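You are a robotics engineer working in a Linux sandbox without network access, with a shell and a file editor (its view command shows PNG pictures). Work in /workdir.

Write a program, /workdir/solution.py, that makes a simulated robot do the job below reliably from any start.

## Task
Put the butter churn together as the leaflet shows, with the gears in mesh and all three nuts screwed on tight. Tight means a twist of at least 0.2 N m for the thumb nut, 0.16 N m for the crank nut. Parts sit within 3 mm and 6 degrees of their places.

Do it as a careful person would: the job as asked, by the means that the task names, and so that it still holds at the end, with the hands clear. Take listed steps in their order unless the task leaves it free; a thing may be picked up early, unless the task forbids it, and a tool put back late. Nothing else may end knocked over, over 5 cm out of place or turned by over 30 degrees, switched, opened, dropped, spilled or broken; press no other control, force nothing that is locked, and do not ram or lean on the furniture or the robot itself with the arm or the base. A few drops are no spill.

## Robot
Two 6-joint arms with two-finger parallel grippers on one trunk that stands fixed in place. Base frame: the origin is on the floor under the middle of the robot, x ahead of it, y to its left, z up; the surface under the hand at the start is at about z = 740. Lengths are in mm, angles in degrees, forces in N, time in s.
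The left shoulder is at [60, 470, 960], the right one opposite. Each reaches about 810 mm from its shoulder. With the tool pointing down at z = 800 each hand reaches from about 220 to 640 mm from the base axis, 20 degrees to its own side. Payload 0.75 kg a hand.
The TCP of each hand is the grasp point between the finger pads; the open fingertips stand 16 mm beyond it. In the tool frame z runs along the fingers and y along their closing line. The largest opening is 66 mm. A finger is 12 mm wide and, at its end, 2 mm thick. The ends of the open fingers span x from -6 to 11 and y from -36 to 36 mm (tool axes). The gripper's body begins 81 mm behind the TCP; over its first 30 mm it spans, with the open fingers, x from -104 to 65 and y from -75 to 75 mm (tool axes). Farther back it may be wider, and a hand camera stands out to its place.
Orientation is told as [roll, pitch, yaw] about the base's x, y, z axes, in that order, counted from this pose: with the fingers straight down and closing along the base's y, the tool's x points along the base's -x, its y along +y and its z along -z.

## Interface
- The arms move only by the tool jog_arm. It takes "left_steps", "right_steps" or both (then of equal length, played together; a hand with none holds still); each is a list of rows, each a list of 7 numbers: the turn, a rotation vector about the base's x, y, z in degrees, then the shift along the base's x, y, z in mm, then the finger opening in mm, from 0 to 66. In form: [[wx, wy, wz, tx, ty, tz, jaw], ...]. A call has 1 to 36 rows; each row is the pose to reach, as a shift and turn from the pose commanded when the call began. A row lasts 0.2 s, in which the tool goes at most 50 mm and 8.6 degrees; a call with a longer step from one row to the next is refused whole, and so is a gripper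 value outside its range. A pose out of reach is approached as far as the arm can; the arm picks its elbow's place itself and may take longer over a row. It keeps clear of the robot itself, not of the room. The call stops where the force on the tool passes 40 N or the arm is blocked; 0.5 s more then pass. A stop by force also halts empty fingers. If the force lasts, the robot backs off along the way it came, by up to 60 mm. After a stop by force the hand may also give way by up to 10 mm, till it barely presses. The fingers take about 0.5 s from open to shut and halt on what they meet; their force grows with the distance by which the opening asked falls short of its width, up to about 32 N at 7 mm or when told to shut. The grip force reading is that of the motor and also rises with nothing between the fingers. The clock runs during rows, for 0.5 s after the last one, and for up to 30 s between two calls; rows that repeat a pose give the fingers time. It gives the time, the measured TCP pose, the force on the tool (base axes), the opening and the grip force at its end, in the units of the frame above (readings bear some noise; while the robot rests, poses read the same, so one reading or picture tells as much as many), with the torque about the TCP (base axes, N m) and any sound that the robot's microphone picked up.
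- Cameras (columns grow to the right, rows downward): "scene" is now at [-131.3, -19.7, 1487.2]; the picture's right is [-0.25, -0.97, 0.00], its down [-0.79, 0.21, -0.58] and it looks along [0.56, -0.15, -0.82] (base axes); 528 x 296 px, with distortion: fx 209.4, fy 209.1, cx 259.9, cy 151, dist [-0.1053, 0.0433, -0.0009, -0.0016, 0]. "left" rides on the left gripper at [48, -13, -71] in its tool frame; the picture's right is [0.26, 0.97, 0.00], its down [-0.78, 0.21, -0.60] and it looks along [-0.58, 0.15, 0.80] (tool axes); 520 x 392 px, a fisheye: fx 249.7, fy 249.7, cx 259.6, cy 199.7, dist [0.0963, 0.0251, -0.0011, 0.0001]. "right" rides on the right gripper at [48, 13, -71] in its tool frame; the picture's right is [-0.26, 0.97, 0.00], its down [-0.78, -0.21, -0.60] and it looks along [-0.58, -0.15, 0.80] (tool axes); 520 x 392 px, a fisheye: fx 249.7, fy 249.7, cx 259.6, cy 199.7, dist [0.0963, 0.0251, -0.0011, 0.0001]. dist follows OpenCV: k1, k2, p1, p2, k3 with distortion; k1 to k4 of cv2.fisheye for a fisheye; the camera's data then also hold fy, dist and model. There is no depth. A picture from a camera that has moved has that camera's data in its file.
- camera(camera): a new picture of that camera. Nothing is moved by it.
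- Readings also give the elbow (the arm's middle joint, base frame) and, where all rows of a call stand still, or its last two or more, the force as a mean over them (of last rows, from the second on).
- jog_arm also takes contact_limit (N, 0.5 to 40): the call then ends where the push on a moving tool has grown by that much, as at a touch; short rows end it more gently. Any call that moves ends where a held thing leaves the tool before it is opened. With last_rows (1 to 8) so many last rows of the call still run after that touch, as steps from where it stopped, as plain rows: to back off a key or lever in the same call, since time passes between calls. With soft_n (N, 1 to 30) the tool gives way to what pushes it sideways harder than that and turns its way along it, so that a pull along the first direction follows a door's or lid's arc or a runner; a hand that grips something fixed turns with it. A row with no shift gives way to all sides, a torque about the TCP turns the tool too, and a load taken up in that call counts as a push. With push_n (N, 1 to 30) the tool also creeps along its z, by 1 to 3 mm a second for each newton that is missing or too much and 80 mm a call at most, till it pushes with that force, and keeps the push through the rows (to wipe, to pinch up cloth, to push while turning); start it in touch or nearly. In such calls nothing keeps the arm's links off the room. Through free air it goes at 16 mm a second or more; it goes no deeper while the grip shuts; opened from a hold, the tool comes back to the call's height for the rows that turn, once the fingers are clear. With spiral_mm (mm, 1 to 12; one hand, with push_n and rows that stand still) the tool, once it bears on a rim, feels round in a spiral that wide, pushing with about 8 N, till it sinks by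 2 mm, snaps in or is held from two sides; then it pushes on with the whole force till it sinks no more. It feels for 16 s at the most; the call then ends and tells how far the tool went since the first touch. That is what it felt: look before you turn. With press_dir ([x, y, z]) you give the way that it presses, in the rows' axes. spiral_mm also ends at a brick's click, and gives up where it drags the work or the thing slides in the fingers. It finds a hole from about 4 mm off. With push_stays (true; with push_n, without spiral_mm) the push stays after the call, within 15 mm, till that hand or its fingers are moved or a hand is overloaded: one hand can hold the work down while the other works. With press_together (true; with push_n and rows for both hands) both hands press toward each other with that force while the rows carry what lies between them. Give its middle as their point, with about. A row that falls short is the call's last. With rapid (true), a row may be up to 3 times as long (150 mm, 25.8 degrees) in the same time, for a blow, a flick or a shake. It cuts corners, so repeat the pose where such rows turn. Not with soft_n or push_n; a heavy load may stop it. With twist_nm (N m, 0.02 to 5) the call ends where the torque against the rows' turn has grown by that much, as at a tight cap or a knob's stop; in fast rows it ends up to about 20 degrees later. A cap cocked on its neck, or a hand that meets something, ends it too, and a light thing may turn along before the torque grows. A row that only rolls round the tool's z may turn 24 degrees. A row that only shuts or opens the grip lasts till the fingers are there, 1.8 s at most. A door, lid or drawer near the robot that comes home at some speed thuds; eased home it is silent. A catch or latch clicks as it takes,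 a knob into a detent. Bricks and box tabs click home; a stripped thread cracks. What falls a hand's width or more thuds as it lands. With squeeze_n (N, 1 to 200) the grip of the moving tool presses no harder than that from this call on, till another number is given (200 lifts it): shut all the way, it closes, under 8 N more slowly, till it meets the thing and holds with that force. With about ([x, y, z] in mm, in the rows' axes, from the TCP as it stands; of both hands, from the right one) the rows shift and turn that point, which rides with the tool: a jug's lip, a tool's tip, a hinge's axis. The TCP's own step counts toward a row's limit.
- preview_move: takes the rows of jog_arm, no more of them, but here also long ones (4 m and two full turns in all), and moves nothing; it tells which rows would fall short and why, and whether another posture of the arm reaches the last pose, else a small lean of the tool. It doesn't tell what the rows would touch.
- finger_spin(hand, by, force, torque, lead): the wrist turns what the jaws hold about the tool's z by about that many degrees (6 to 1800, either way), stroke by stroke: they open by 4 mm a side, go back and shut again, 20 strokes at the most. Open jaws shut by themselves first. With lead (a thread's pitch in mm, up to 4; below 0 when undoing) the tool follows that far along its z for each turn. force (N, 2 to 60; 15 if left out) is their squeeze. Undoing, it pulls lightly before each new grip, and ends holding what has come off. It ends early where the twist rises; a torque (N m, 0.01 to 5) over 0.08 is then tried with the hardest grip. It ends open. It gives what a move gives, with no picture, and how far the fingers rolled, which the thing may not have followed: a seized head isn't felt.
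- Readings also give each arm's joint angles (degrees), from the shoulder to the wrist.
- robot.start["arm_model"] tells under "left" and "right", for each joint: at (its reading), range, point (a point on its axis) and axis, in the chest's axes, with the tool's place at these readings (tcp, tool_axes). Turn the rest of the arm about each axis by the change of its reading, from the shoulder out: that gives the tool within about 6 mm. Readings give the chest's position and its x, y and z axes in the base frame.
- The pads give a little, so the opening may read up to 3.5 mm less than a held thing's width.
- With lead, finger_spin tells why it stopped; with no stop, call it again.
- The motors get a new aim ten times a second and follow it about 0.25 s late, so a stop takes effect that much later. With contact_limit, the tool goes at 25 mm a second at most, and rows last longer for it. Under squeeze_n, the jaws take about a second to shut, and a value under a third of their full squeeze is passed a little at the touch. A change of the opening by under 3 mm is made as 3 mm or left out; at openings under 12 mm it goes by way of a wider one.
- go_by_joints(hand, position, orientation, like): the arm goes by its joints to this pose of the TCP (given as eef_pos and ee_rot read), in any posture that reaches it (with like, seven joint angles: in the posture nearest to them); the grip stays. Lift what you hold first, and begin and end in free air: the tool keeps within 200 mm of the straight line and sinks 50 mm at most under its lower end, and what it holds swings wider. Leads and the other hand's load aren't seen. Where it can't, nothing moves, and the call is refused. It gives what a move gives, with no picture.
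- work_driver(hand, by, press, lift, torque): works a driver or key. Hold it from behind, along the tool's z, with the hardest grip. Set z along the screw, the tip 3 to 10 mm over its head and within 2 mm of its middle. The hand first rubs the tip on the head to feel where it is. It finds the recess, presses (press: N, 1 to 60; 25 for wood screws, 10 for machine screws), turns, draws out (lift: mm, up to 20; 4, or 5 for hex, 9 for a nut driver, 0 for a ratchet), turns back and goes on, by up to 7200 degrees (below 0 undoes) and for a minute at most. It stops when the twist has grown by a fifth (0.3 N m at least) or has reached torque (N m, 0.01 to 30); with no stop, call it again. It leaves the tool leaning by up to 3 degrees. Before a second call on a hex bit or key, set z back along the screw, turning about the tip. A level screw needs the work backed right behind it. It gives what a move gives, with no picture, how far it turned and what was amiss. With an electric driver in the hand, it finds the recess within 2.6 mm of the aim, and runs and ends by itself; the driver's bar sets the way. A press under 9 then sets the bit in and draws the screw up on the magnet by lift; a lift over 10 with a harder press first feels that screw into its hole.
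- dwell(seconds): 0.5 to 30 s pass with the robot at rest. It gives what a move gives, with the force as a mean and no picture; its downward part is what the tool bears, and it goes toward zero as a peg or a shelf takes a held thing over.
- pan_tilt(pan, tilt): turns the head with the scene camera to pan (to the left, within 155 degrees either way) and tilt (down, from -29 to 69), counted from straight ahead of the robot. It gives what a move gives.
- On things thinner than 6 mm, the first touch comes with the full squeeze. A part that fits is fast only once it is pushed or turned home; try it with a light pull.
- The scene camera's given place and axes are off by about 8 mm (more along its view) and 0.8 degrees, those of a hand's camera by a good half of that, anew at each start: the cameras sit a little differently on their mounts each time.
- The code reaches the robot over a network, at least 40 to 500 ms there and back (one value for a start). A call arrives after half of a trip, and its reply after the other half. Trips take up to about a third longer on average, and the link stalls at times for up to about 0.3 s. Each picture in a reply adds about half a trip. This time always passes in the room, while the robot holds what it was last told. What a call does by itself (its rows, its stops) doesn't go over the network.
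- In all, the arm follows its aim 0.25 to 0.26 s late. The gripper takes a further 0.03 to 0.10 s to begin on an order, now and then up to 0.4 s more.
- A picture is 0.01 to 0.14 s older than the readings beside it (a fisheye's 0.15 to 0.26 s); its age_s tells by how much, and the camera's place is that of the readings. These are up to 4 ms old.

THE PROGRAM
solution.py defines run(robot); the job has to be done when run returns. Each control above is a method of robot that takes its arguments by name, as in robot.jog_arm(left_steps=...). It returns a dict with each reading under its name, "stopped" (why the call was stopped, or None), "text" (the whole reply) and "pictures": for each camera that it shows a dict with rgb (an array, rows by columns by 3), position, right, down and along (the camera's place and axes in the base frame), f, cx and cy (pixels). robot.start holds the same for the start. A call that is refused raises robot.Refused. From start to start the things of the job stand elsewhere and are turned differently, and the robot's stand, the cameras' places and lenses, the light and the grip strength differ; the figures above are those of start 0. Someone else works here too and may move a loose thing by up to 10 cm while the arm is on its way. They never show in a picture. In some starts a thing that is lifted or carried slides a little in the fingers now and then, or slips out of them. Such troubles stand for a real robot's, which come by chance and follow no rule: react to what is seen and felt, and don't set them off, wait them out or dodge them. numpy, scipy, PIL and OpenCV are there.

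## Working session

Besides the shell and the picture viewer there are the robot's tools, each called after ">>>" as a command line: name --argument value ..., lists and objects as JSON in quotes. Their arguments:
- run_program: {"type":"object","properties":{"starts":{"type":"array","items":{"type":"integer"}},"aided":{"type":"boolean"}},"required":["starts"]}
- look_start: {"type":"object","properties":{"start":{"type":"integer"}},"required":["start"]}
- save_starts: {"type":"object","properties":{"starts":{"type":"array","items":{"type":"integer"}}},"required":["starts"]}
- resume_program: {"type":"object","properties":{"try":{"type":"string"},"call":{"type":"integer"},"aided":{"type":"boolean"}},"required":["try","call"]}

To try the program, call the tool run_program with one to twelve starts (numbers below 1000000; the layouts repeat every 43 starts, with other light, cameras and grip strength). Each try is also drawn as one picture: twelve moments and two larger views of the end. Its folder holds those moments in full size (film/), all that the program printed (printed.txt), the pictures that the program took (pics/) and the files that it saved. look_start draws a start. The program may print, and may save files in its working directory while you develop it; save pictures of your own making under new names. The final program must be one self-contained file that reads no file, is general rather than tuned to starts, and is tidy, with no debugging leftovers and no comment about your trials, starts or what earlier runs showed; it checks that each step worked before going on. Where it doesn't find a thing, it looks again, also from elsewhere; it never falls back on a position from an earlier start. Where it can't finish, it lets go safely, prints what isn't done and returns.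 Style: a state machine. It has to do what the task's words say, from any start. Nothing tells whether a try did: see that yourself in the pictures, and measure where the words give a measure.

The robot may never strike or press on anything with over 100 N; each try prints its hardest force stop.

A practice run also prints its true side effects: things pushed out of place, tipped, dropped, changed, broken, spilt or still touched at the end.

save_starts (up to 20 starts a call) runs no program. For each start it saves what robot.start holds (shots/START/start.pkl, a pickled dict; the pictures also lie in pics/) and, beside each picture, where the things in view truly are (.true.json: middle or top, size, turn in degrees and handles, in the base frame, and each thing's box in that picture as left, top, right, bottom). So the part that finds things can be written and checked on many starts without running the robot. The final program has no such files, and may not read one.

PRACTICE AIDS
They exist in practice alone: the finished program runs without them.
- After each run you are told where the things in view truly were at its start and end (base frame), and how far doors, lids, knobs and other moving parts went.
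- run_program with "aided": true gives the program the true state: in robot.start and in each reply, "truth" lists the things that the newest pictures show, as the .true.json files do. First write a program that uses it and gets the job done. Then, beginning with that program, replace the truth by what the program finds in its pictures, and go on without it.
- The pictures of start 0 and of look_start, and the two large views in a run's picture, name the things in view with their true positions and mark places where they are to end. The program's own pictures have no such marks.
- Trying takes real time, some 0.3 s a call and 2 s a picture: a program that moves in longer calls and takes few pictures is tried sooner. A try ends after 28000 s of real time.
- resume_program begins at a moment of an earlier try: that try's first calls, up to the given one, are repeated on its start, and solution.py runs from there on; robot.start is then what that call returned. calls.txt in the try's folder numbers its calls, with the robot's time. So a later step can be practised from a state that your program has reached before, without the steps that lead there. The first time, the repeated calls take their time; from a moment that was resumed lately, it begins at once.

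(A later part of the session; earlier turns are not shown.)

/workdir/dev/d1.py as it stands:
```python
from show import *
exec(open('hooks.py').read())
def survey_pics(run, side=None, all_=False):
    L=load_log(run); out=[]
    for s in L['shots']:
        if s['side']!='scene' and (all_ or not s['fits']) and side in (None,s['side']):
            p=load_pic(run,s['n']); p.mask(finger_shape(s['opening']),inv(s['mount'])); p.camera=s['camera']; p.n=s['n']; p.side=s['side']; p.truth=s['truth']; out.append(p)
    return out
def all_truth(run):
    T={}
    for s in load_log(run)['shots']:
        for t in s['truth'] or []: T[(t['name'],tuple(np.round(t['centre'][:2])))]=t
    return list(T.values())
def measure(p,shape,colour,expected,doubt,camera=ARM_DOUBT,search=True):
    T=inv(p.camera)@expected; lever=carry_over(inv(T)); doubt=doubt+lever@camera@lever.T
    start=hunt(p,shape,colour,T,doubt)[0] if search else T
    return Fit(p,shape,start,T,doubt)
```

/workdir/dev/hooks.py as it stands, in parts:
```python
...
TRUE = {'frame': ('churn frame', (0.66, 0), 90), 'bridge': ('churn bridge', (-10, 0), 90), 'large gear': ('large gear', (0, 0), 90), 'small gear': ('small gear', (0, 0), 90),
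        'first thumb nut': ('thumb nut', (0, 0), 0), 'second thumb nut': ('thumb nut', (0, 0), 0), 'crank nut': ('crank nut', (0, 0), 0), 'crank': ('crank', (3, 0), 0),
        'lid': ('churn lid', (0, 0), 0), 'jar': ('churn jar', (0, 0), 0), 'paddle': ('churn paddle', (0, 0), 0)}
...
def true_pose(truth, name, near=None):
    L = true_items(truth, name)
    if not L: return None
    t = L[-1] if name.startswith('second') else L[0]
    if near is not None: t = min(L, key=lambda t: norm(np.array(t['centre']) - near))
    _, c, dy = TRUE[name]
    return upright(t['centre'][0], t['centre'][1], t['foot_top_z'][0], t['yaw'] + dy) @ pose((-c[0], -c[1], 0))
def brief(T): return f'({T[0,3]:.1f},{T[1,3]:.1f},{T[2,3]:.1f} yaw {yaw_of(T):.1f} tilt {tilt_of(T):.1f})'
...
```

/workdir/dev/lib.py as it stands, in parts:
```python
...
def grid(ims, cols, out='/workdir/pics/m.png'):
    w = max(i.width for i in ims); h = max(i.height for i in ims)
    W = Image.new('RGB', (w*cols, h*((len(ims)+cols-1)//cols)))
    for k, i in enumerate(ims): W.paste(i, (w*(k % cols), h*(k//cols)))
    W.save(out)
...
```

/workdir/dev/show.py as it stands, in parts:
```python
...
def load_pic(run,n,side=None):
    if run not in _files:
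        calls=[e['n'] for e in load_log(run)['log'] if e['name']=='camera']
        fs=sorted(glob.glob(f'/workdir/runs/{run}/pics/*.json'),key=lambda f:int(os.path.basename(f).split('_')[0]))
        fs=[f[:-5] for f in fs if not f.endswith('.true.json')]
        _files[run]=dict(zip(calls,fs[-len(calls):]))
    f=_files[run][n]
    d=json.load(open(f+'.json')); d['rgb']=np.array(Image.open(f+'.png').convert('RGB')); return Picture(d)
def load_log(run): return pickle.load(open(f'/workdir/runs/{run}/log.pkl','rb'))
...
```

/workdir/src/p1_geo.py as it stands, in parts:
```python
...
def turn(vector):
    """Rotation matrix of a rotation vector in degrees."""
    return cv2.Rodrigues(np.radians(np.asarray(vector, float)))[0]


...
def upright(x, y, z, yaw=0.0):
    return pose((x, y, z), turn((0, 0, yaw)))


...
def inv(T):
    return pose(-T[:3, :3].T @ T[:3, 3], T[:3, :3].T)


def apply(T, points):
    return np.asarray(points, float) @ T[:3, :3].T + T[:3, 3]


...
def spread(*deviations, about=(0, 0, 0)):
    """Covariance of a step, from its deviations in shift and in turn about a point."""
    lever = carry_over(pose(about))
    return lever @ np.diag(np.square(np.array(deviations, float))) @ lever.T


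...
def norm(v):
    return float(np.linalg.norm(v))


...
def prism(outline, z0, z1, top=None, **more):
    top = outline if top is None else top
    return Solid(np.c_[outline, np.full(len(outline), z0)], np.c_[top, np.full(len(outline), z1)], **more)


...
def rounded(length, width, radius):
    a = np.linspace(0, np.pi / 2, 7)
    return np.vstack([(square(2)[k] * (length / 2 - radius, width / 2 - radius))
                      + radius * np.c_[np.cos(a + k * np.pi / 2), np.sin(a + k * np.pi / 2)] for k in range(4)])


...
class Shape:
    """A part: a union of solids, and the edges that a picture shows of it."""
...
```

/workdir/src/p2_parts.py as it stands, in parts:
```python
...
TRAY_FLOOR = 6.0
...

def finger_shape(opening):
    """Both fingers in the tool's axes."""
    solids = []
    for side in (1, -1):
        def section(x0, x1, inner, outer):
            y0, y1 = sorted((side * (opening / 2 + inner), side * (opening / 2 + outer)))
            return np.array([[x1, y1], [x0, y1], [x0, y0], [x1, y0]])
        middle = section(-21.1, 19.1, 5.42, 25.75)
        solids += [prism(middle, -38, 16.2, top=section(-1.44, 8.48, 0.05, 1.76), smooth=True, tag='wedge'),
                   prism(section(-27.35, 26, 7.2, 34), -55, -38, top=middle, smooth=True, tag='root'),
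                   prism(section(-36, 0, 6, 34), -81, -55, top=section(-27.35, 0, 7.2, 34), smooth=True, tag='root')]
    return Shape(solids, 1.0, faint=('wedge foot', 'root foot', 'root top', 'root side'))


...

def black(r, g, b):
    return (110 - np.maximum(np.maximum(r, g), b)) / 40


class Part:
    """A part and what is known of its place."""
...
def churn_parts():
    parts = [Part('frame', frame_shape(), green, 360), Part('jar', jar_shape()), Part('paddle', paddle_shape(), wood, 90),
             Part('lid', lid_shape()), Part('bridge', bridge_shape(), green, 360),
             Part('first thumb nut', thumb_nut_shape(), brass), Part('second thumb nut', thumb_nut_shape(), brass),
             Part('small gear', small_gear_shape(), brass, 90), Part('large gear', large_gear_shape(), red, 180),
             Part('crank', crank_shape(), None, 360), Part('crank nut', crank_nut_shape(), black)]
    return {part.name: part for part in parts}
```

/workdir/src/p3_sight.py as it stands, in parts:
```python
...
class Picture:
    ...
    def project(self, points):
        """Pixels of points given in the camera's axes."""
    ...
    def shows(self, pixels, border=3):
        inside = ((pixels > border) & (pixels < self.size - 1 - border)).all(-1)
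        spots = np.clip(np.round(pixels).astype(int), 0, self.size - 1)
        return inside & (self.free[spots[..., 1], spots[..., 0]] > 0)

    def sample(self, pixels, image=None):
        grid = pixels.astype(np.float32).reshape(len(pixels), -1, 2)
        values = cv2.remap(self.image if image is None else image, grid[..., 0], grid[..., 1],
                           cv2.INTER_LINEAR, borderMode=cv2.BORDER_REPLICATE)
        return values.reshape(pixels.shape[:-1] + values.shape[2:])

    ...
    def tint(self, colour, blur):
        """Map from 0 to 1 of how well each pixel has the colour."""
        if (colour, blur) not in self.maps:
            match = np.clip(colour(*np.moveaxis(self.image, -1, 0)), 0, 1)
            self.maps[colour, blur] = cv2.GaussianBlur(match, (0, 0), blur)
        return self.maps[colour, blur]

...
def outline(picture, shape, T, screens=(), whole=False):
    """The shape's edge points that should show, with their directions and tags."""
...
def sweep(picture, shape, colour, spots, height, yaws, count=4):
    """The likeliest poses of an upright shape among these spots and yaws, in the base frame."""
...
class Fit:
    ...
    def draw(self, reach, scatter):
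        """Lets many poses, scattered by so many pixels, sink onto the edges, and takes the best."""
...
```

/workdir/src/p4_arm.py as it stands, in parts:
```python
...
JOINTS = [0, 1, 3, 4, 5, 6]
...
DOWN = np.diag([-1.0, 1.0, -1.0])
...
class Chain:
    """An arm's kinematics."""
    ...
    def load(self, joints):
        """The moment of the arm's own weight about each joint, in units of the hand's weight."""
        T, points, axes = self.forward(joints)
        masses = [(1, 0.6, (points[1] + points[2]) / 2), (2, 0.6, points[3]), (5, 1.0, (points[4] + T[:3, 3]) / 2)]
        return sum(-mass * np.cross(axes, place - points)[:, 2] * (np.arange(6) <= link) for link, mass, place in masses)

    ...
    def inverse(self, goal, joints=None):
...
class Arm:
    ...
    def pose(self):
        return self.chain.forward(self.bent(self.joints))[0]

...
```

View /workdir/pics/m.png

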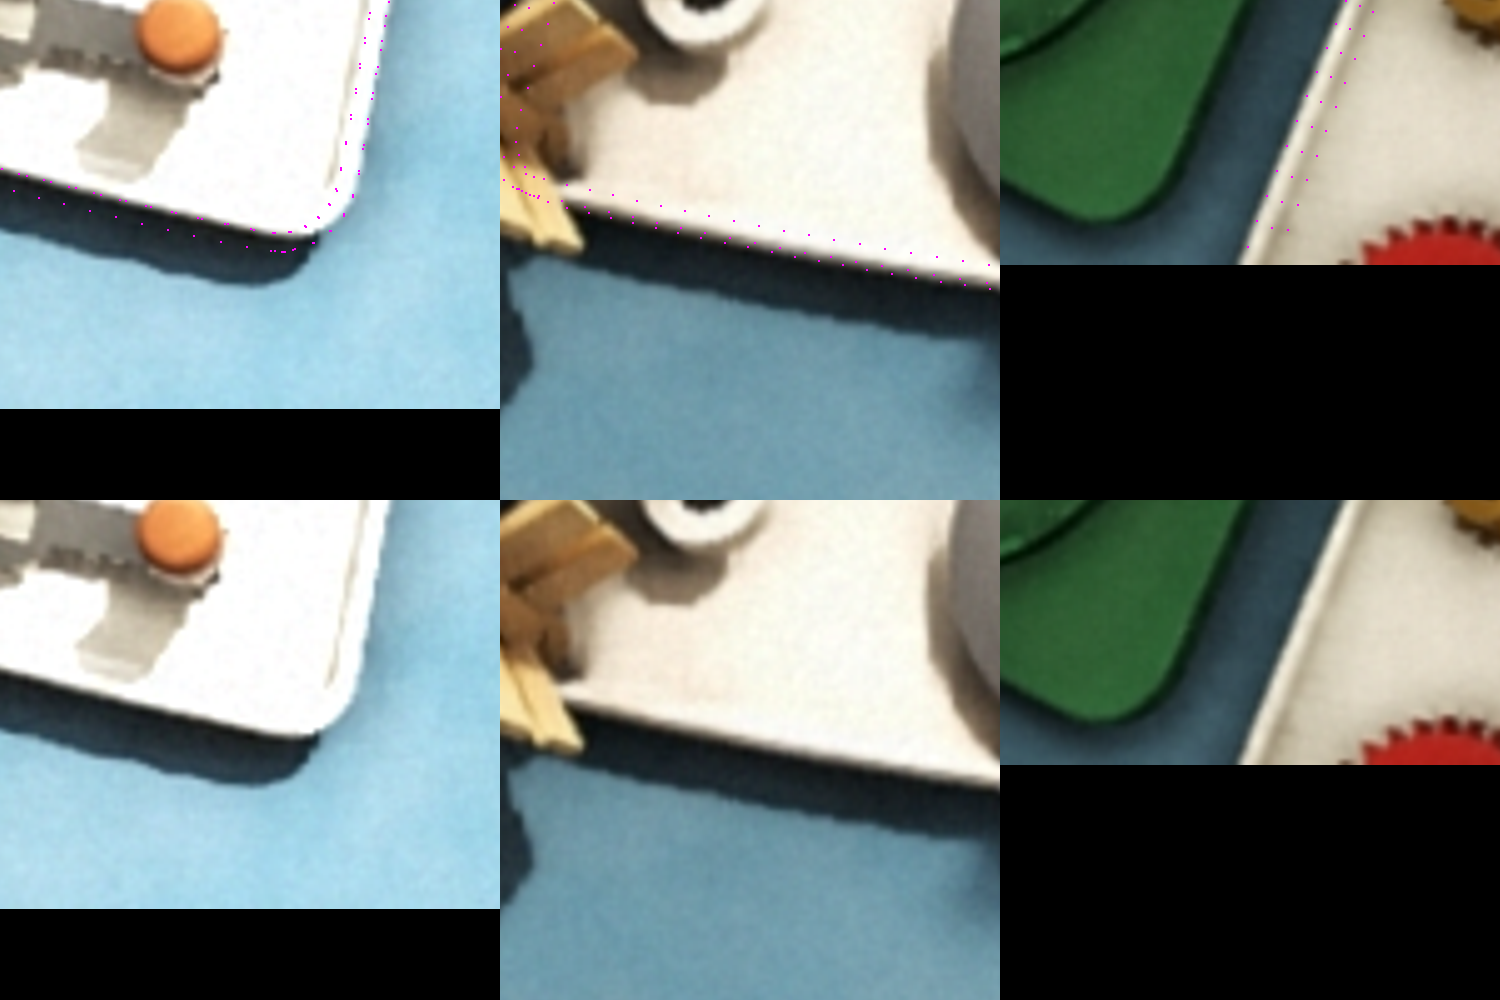

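```bash
cd /workdir; python3 - <<'E'
s=open('src/p2_parts.py').read()
s=s.replace('''def finger_shape(''','''def tray_shape(length, width, height):
    hollow = prism(rounded(length - 8, width - 8, 14), TRAY_FLOOR, height, smooth=True)
    return Shape([prism(rounded(length, width, 18), 0, height, hole=hollow, smooth=True, tag='rim')], 3.0,
                 faint=('rim foot', 'rim side', 'rim hole foot'))


def finger_shape(''')
s=s.replace('''def black(''','''def white(r, g, b):
    return (r / (b + 10) - 0.76) / 0.12


def black(''')
open('src/p2_parts.py','w').write(s)
E
cd dev; cat > d2.py <<'E'
from d1 import *
import sys,time
P=churn_parts(); P['tray R']=Part('tray R',tray_shape(245,270,14),white,180); P['tray L']=Part('tray L',tray_shape(118,355,20),white,180)
YAWS={'jar':[0],'paddle':range(0,90,15),'lid':[0],'bridge':range(0,360,10),'first thumb nut':[0],'small gear':[0],'large gear':[0],'crank':range(0,360,10),'crank nut':[0],'tray R':range(0,180,6),'tray L':range(0,180,6)}
def truths(T,name):
    if 'tray' in name: return [np.array(t['centre'][:2]) for t in T if 'tray' in t['name'] and (t['size'][0]>300)==(name[-1]=='L')]
    return [true_pose([t],name)[:2,3] for t in T if t['name']==TRUE[name][0]]
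res=[]
for run in sys.argv[1].split():
    T=all_truth(run)
    for p in survey_pics(run):
        for name,yaws in YAWS.items():
            if (p.side=='left')!=(name in('jar','paddle','lid','tray L')): continue
            part=P[name]; step=6 if 'tray' in name else 3.5
            spots=np.mgrid[190:700:step,-620:620:step].reshape(2,-1).T
            seen=apply(inv(p.camera),np.c_[spots,np.full(len(spots),755)])
            spots=spots[p.shows(p.project(seen))&(np.linalg.norm(seen,axis=1)<520)]
            if part.colour and 'tray' not in name:
                spots=spots[p.sample(p.project(apply(inv(p.camera),np.c_[spots,np.full(len(spots),780 if name=='paddle' else 755)]))[:,None],p.tint(part.colour,4))[:,0]>0.1] if len(spots) else spots
            t=time.time(); found=sweep(p,part.shape,part.colour,spots,740 if 'tray' in name else 744,yaws,3); t=time.time()-t
            tr=truths(T,name); vis=[bool(len(spots)) and np.linalg.norm(spots-x,axis=1).min()<5 for x in tr]
            for m,U in found:
                f=measure(p,part.shape,part.colour,U,spread(2.5,2.5,3,.3,.3,15 if 'gear' in name else 5)); S=p.camera@f.pose
                d=min(norm(S[:2,3]-x) for x in tr)
                res.append(dict(run=run,n=p.n,name=name,sweep=m,support=f.support,count=f.count,d=d,t=t,pose=S,vis=sum(vis),U=U,whole=len(outline(p,part.shape,f.pose,whole=True)[0])))
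pickle.dump(res,open(sys.argv[2],'wb'))
E
(timeout 550 python3 d2.py "024_start1 024_start3 024_start7" r1.pkl &  timeout 550 python3 d2.py "024_start8 024_start15 024_start43" r2.pkl; wait); cat > d3.py <<'E'
import pickle,numpy as np,sys
np.set_printoptions(suppress=True, linewidth=220, precision=2)
R=sum((pickle.load(open(f,'rb')) for f in sys.argv[1:]),[])
for name in dict.fromkeys(r['name'] for r in R):
    Q=[r for r in R if r['name']==name]; T=[r for r in Q if r['d']<18]; F=[r for r in Q if r['d']>=18]
    best={}
    for r in T: k=(r['run'],r['n'],round(r['pose'][0,3]/40),round(r['pose'][1,3]/40)); best[k]=max(best.get(k,r),r,key=lambda r:r['sweep'])
    T=list(best.values()); vis=sum({(r['run'],r['n']):r['vis'] for r in Q}.values())
    print(name,'t %.1f'%np.mean([r['t'] for r in Q]),'visible',vis,'true',len(T),'sweep',np.percentile([r['sweep'] for r in T],[0,10,50]),'supp',np.percentile([r['support'] for r in T],[0,10,50]),'| false',[(round(float(r['sweep']),2),round(r['support'],2),int(r['d'])) for r in sorted(F,key=lambda r:-r['sweep']*r['support'])[:5]])
E
python3 d3.py r1.pkl r2.pkl
```

```text
jar t 0.3 visible 25 true 20 sweep [0.25 0.36 0.54] supp [0.37 0.55 0.64] | false [(0.6, 0.75, 19), (0.76, 0.51, 21), (0.6, 0.6, 23), (0.69, 0.39, 24), (0.6, 0.44, 21)]
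paddle t 0.6 visible 24 true 23 sweep [0.37 0.43 0.62] supp [0.31 0.5  0.69] | false [(0.65, 0.7, 18), (0.78, 0.53, 20), (0.54, 0.59, 19), (0.57, 0.51, 28), (0.55, 0.52, 21)]
lid t 0.3 visible 30 true 23 sweep [0.54 0.58 0.65] supp [0.62 0.77 0.86] | false [(0.78, 0.82, 18), (0.74, 0.81, 18), (0.67, 0.82, 19), (0.68, 0.76, 20), (0.64, 0.79, 20)]
tray L t 3.8 visible 30 true 27 sweep [0.62 0.74 0.96] supp [0.56 0.62 0.77] | false [(1.28, 0.93, 18), (1.35, 0.77, 19), (1.1, 0.76, 24), (1.11, 0.75, 23), (1.04, 0.72, 27)]
bridge t 3.3 visible 27 true 33 sweep [0.6  0.66 1.22] supp [0.25 0.3  0.82] | false [(0.66, 0.78, 18), (0.57, 0.8, 18), (0.74, 0.39, 84), (0.58, 0.45, 126), (0.62, 0.42, 313)]
first thumb nut t 0.0 visible 49 true 51 sweep [0.54 0.77 1.6 ] supp [0.3  0.65 0.9 ] | false [(1.38, 0.7, 182), (1.39, 0.59, 173), (1.52, 0.54, 180), (1.36, 0.6, 187), (1.46, 0.52, 184)]
small gear t 0.0 visible 21 true 15 sweep [0.22 0.25 0.38] supp [0.41 0.52 0.59] | false [(0.5, 0.42, 173), (0.6, 0.34, 172), (0.47, 0.43, 175), (0.55, 0.34, 177), (0.31, 0.59, 21)]
large gear t 0.2 visible 15 true 18 sweep [0.17 0.22 0.34] supp [0.17 0.3  0.68] | false [(0.13, 0.43, 206), (0.28, 0.19, 33), (0.31, 0.17, 39), (0.17, 0.28, 221), (0.26, 0.18, 263)]
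crank t 10.1 visible 10 true 12 sweep [0.4  0.43 0.62] supp [0.48 0.59 0.74] | false [(0.5, 0.43, 282), (0.43, 0.47, 173), (0.5, 0.38, 172), (0.44, 0.43, 172), (0.41, 0.45, 262)]
crank nut t 0.1 visible 23 true 24 sweep [0.86 1.11 1.45] supp [0.5  0.61 0.81] | false [(1.41, 0.8, 122), (1.31, 0.82, 134), (1.35, 0.78, 141), (1.1, 0.95, 126), (1.06, 0.96, 130)]
tray R t 3.8 visible 28 true 32 sweep [0.63 0.72 0.97] supp [0.47 0.69 0.85] | false [(0.93, 0.66, 18), (0.77, 0.79, 18), (0.64, 0.94, 27), (0.9, 0.64, 20), (1.01, 0.54, 21)]
```

```bash
cd /workdir/dev; rm -f ../pics/m.png; python3 - <<'E'
from d1 import *
R=sum((pickle.load(open(f,'rb')) for f in ('r1.pkl','r2.pkl')),[]); P=churn_parts(); ims=[]
def crop(r,h=45,z=8):
    p=[q for q in survey_pics(r['run']) if q.n==r['n']][0]; m=p.project(apply(inv(p.camera)@r['pose'],(0,0,z)))
    im=draw(p,[(m[None],'magenta')],3,(*(m-h),*(m+h))).resize((170,170)); ImageDraw.Draw(im).text((2,2),f"{r['run'][9:]} {r['n']} {r['name'][-9:]} {r['support']:.2f} {r['sweep']:.2f}",fill='red'); return im
F=sorted([r for r in R if r['name']=='crank nut' and r['d']>30],key=lambda r:-r['support']*r['sweep'])[:9]; ims+=[crop(r) for r in F]
F=sorted([r for r in R if r['name']=='crank nut' and r['d']<18],key=lambda r:r['support'])[::4][:9]; ims+=[crop(r,25) for r in F]
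F=[r for r in R if r['name']=='crank' and r['d']<18][:9]; ims+=[crop(r,55) for r in F]
F=sorted([r for r in R if r['name']=='first thumb nut' and r['d']>30],key=lambda r:-r['support'])[:9]; ims+=[crop(r,25) for r in F]
grid(ims,9)
E
```

```text
(no output)
```

View /workdir/pics/m.png

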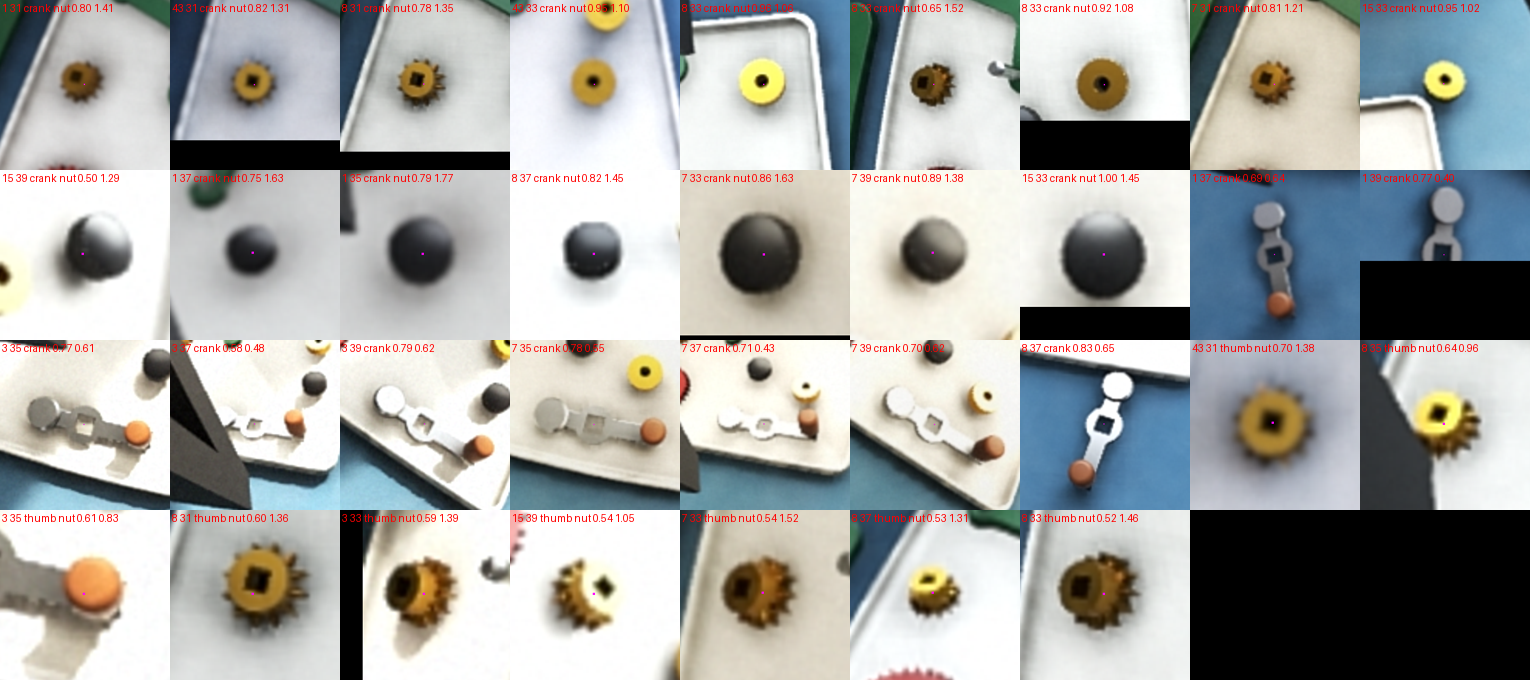

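```bash
cd /workdir/dev; rm -f ../pics/m.png; python3 - <<'E'
from d1 import *
def board(back,h=265): 
    o=np.array([[2,210.],[0,210],[0,-210],[2,-210]]); return Shape([prism(o,0,h,top=o+(back,0),tag='board')],3.0)
ims=[]
for run,fy in (('024_start3',90),('024_start7',40),('024_start43',-60),('024_start15',-60)):
    p=survey_pics(run)[0]; out=[]
    for back in (50,70,90,110,130,150,170):
        f=measure(p,board(back),white,upright(652,fy,740),spread(6,6,2,.3,.3,1)); out.append((back,round(f.support,2),int((p.camera@f.pose)[0,3])))
    print(out)
    b=max(out,key=lambda o:o[1])[0]; f=measure(p,board(b),white,upright(652,fy,740),spread(6,6,2,.3,.3,1)); ims.append(draw(p,[(f.pixels,'magenta')],1))
    s=load_log(run)['shots'][0]; q=load_pic(run,s['n']); q.camera=q.told
    spots=np.mgrid[500:760:8,-300:300:8].reshape(2,-1).T.astype(float)
    print([(round(float(m),2),brief(T)) for m,T in sweep(q,board(b),white,spots,740,range(-30,31,6),2)])
grid(ims[:2],2)
E
python3 - <<'E'
from d1 import *
# joint lag = commanded - read, at the end of long moves
rows=[]
for run in ('024_start1','024_start3','024_start7','024_start8','024_start15','024_start43'):
    L=load_log(run); st=L['start']
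    for side in ('left','right'):
        ch=Chain(st['arm_model'][side],np.array(st['chest position'])); cmd=None; q=None
        for e in L['log']:
            r=e['rep']; kw=e['kw']
            if e['name']=='go_by_joints' and kw['hand']==side: cmd=pose(kw['position'],Rotation.from_euler('xyz',kw['orientation'],degrees=True).as_matrix()@DOWN)
            elif e['name']=='jog_arm' and side+'_steps' in kw:
                w=kw[side+'_steps'][-1]; cmd=pose(cmd[:3,3]+w[3:6],turn(w[:3])@cmd[:3,:3])
            else: continue
            q0=q; q=ch.inverse(pose(r[side+'_eef_pos'],Rotation.from_euler('xyz',r[side+'_ee_rot'],degrees=True).as_matrix()@DOWN),np.array(r[side+'_joint angles'])[JOINTS]); c=ch.inverse(cmd,q)
            if e['name']=='jog_arm':
                w=kw[side+'_steps'][-5] if len(kw[side+'_steps'])>5 else None
                if w is not None:
                    wl=kw[side+'_steps'][-1]; prev=pose(cmd[:3,3]-wl[3:6]+np.array(w[3:6]),turn(w[:3])@turn(wl[:3]).T@cmd[:3,:3]); d=c-ch.inverse(prev,c)
                    rows.append((run,side,c-q,d,ch.load(q)))
for j in range(6):
    out=[]
    for run in dict.fromkeys(r[0] for r in rows):
        for side in ('left','right'):
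            Q=[r for r in rows if r[0]==run and r[1]==side and abs(r[3][j])>(1.0 if j in(1,2) else .5)]
            A=np.array([[np.sign(r[3][j]),r[4][j]/1000 if j in (1,2) else 1] for r in Q]); b=np.array([r[2][j] for r in Q])
            if len(Q)>3: x=np.linalg.lstsq(A,b,rcond=None)[0]; out.append((*x,np.std(A@x-b)))
    out=np.array(out); print(j,'play',out[:,0],'\n  droop',out[:,1],'res',out[:,2].mean().round(2))
E
```

```text
[(50, 0.83, 655), (70, 0.87, 658), (90, 0.79, 648), (110, 0.82, 649), (130, 0.83, 651), (150, 0.82, 652), (170, 0.79, 654)]
[(0.81, '(500.0,-220.0,740.0 yaw 24.0 tilt 0.0)'), (0.76, '(516.0,-220.0,740.0 yaw 24.0 tilt 0.0)')]
[(50, 0.87, 642), (70, 0.85, 645), (90, 0.59, 657), (110, 0.61, 658), (130, 0.71, 642), (150, 0.81, 641), (170, 0.81, 643)]
[(0.77, '(668.0,36.0,740.0 yaw 6.0 tilt 0.0)'), (0.75, '(548.0,164.0,740.0 yaw 0.0 tilt 0.0)')]
[(50, 0.57, 652), (70, 0.62, 654), (90, 0.62, 650), (110, 0.62, 650), (130, 0.69, 655), (150, 0.79, 654), (170, 0.81, 650)]
[(1.2, '(676.0,-68.0,740.0 yaw 0.0 tilt 0.0)'), (1.12, '(660.0,-68.0,740.0 yaw 0.0 tilt 0.0)')]
[(50, 0.42, 639), (70, 0.53, 642), (90, 0.62, 656), (110, 0.28, 649), (130, 0.31, 643), (150, 0.32, 643), (170, 0.33, 642)]
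[(1.01, '(668.0,-68.0,740.0 yaw 12.0 tilt 0.0)'), (0.97, '(684.0,-68.0,740.0 yaw 12.0 tilt 0.0)')]
0 play [0.37 0.15 0.27 0.16 0.24 0.23 0.16 0.2  0.22 0.24 0.16 0.19] 
  droop [-0.03  0.05 -0.02 -0.01  0.1   0.02  0.05  0.05 -0.07 -0.04  0.06 -0.08] res 0.14
1 play [0.56 0.57 0.55 0.61 0.51 0.49 0.57 0.61 0.53 0.63 0.71 0.57] 
  droop [-0.9  -1.09 -1.26 -1.42 -1.33 -1.41 -1.41 -1.24 -1.53 -1.11 -1.2  -1.36] res 0.21
2 play [0.71 0.4  0.49 0.5  0.36 0.19 0.48 0.52 0.25 0.64 0.62 0.47] 
  droop [-2.24 -1.83 -1.42 -1.29 -1.5  -1.21 -1.39 -1.71 -0.95 -1.99 -1.7  -1.34] res 0.28
3 play [0.15 0.11 0.15] 
  droop [ 0.1  -0.05  0.08] res 0.14
4 play [0.1  0.16 0.1  0.08 0.06 0.   0.19 0.2  0.16 0.09 0.07 0.09] 
  droop [ 0.05 -0.03 -0.06 -0.04  0.1  -0.05 -0.07 -0.02 -0.12  0.09 -0.14 -0.08] res 0.25
5 play [0.24 0.33 0.22 0.45 0.37 0.39 0.47 0.31 0.32 0.36 0.31 0.51] 
  droop [ 0.12  0.03 -0.11  0.09  0.07  0.1   0.    0.15 -0.05 -0.07  0.2  -0.09] res 0.22
```

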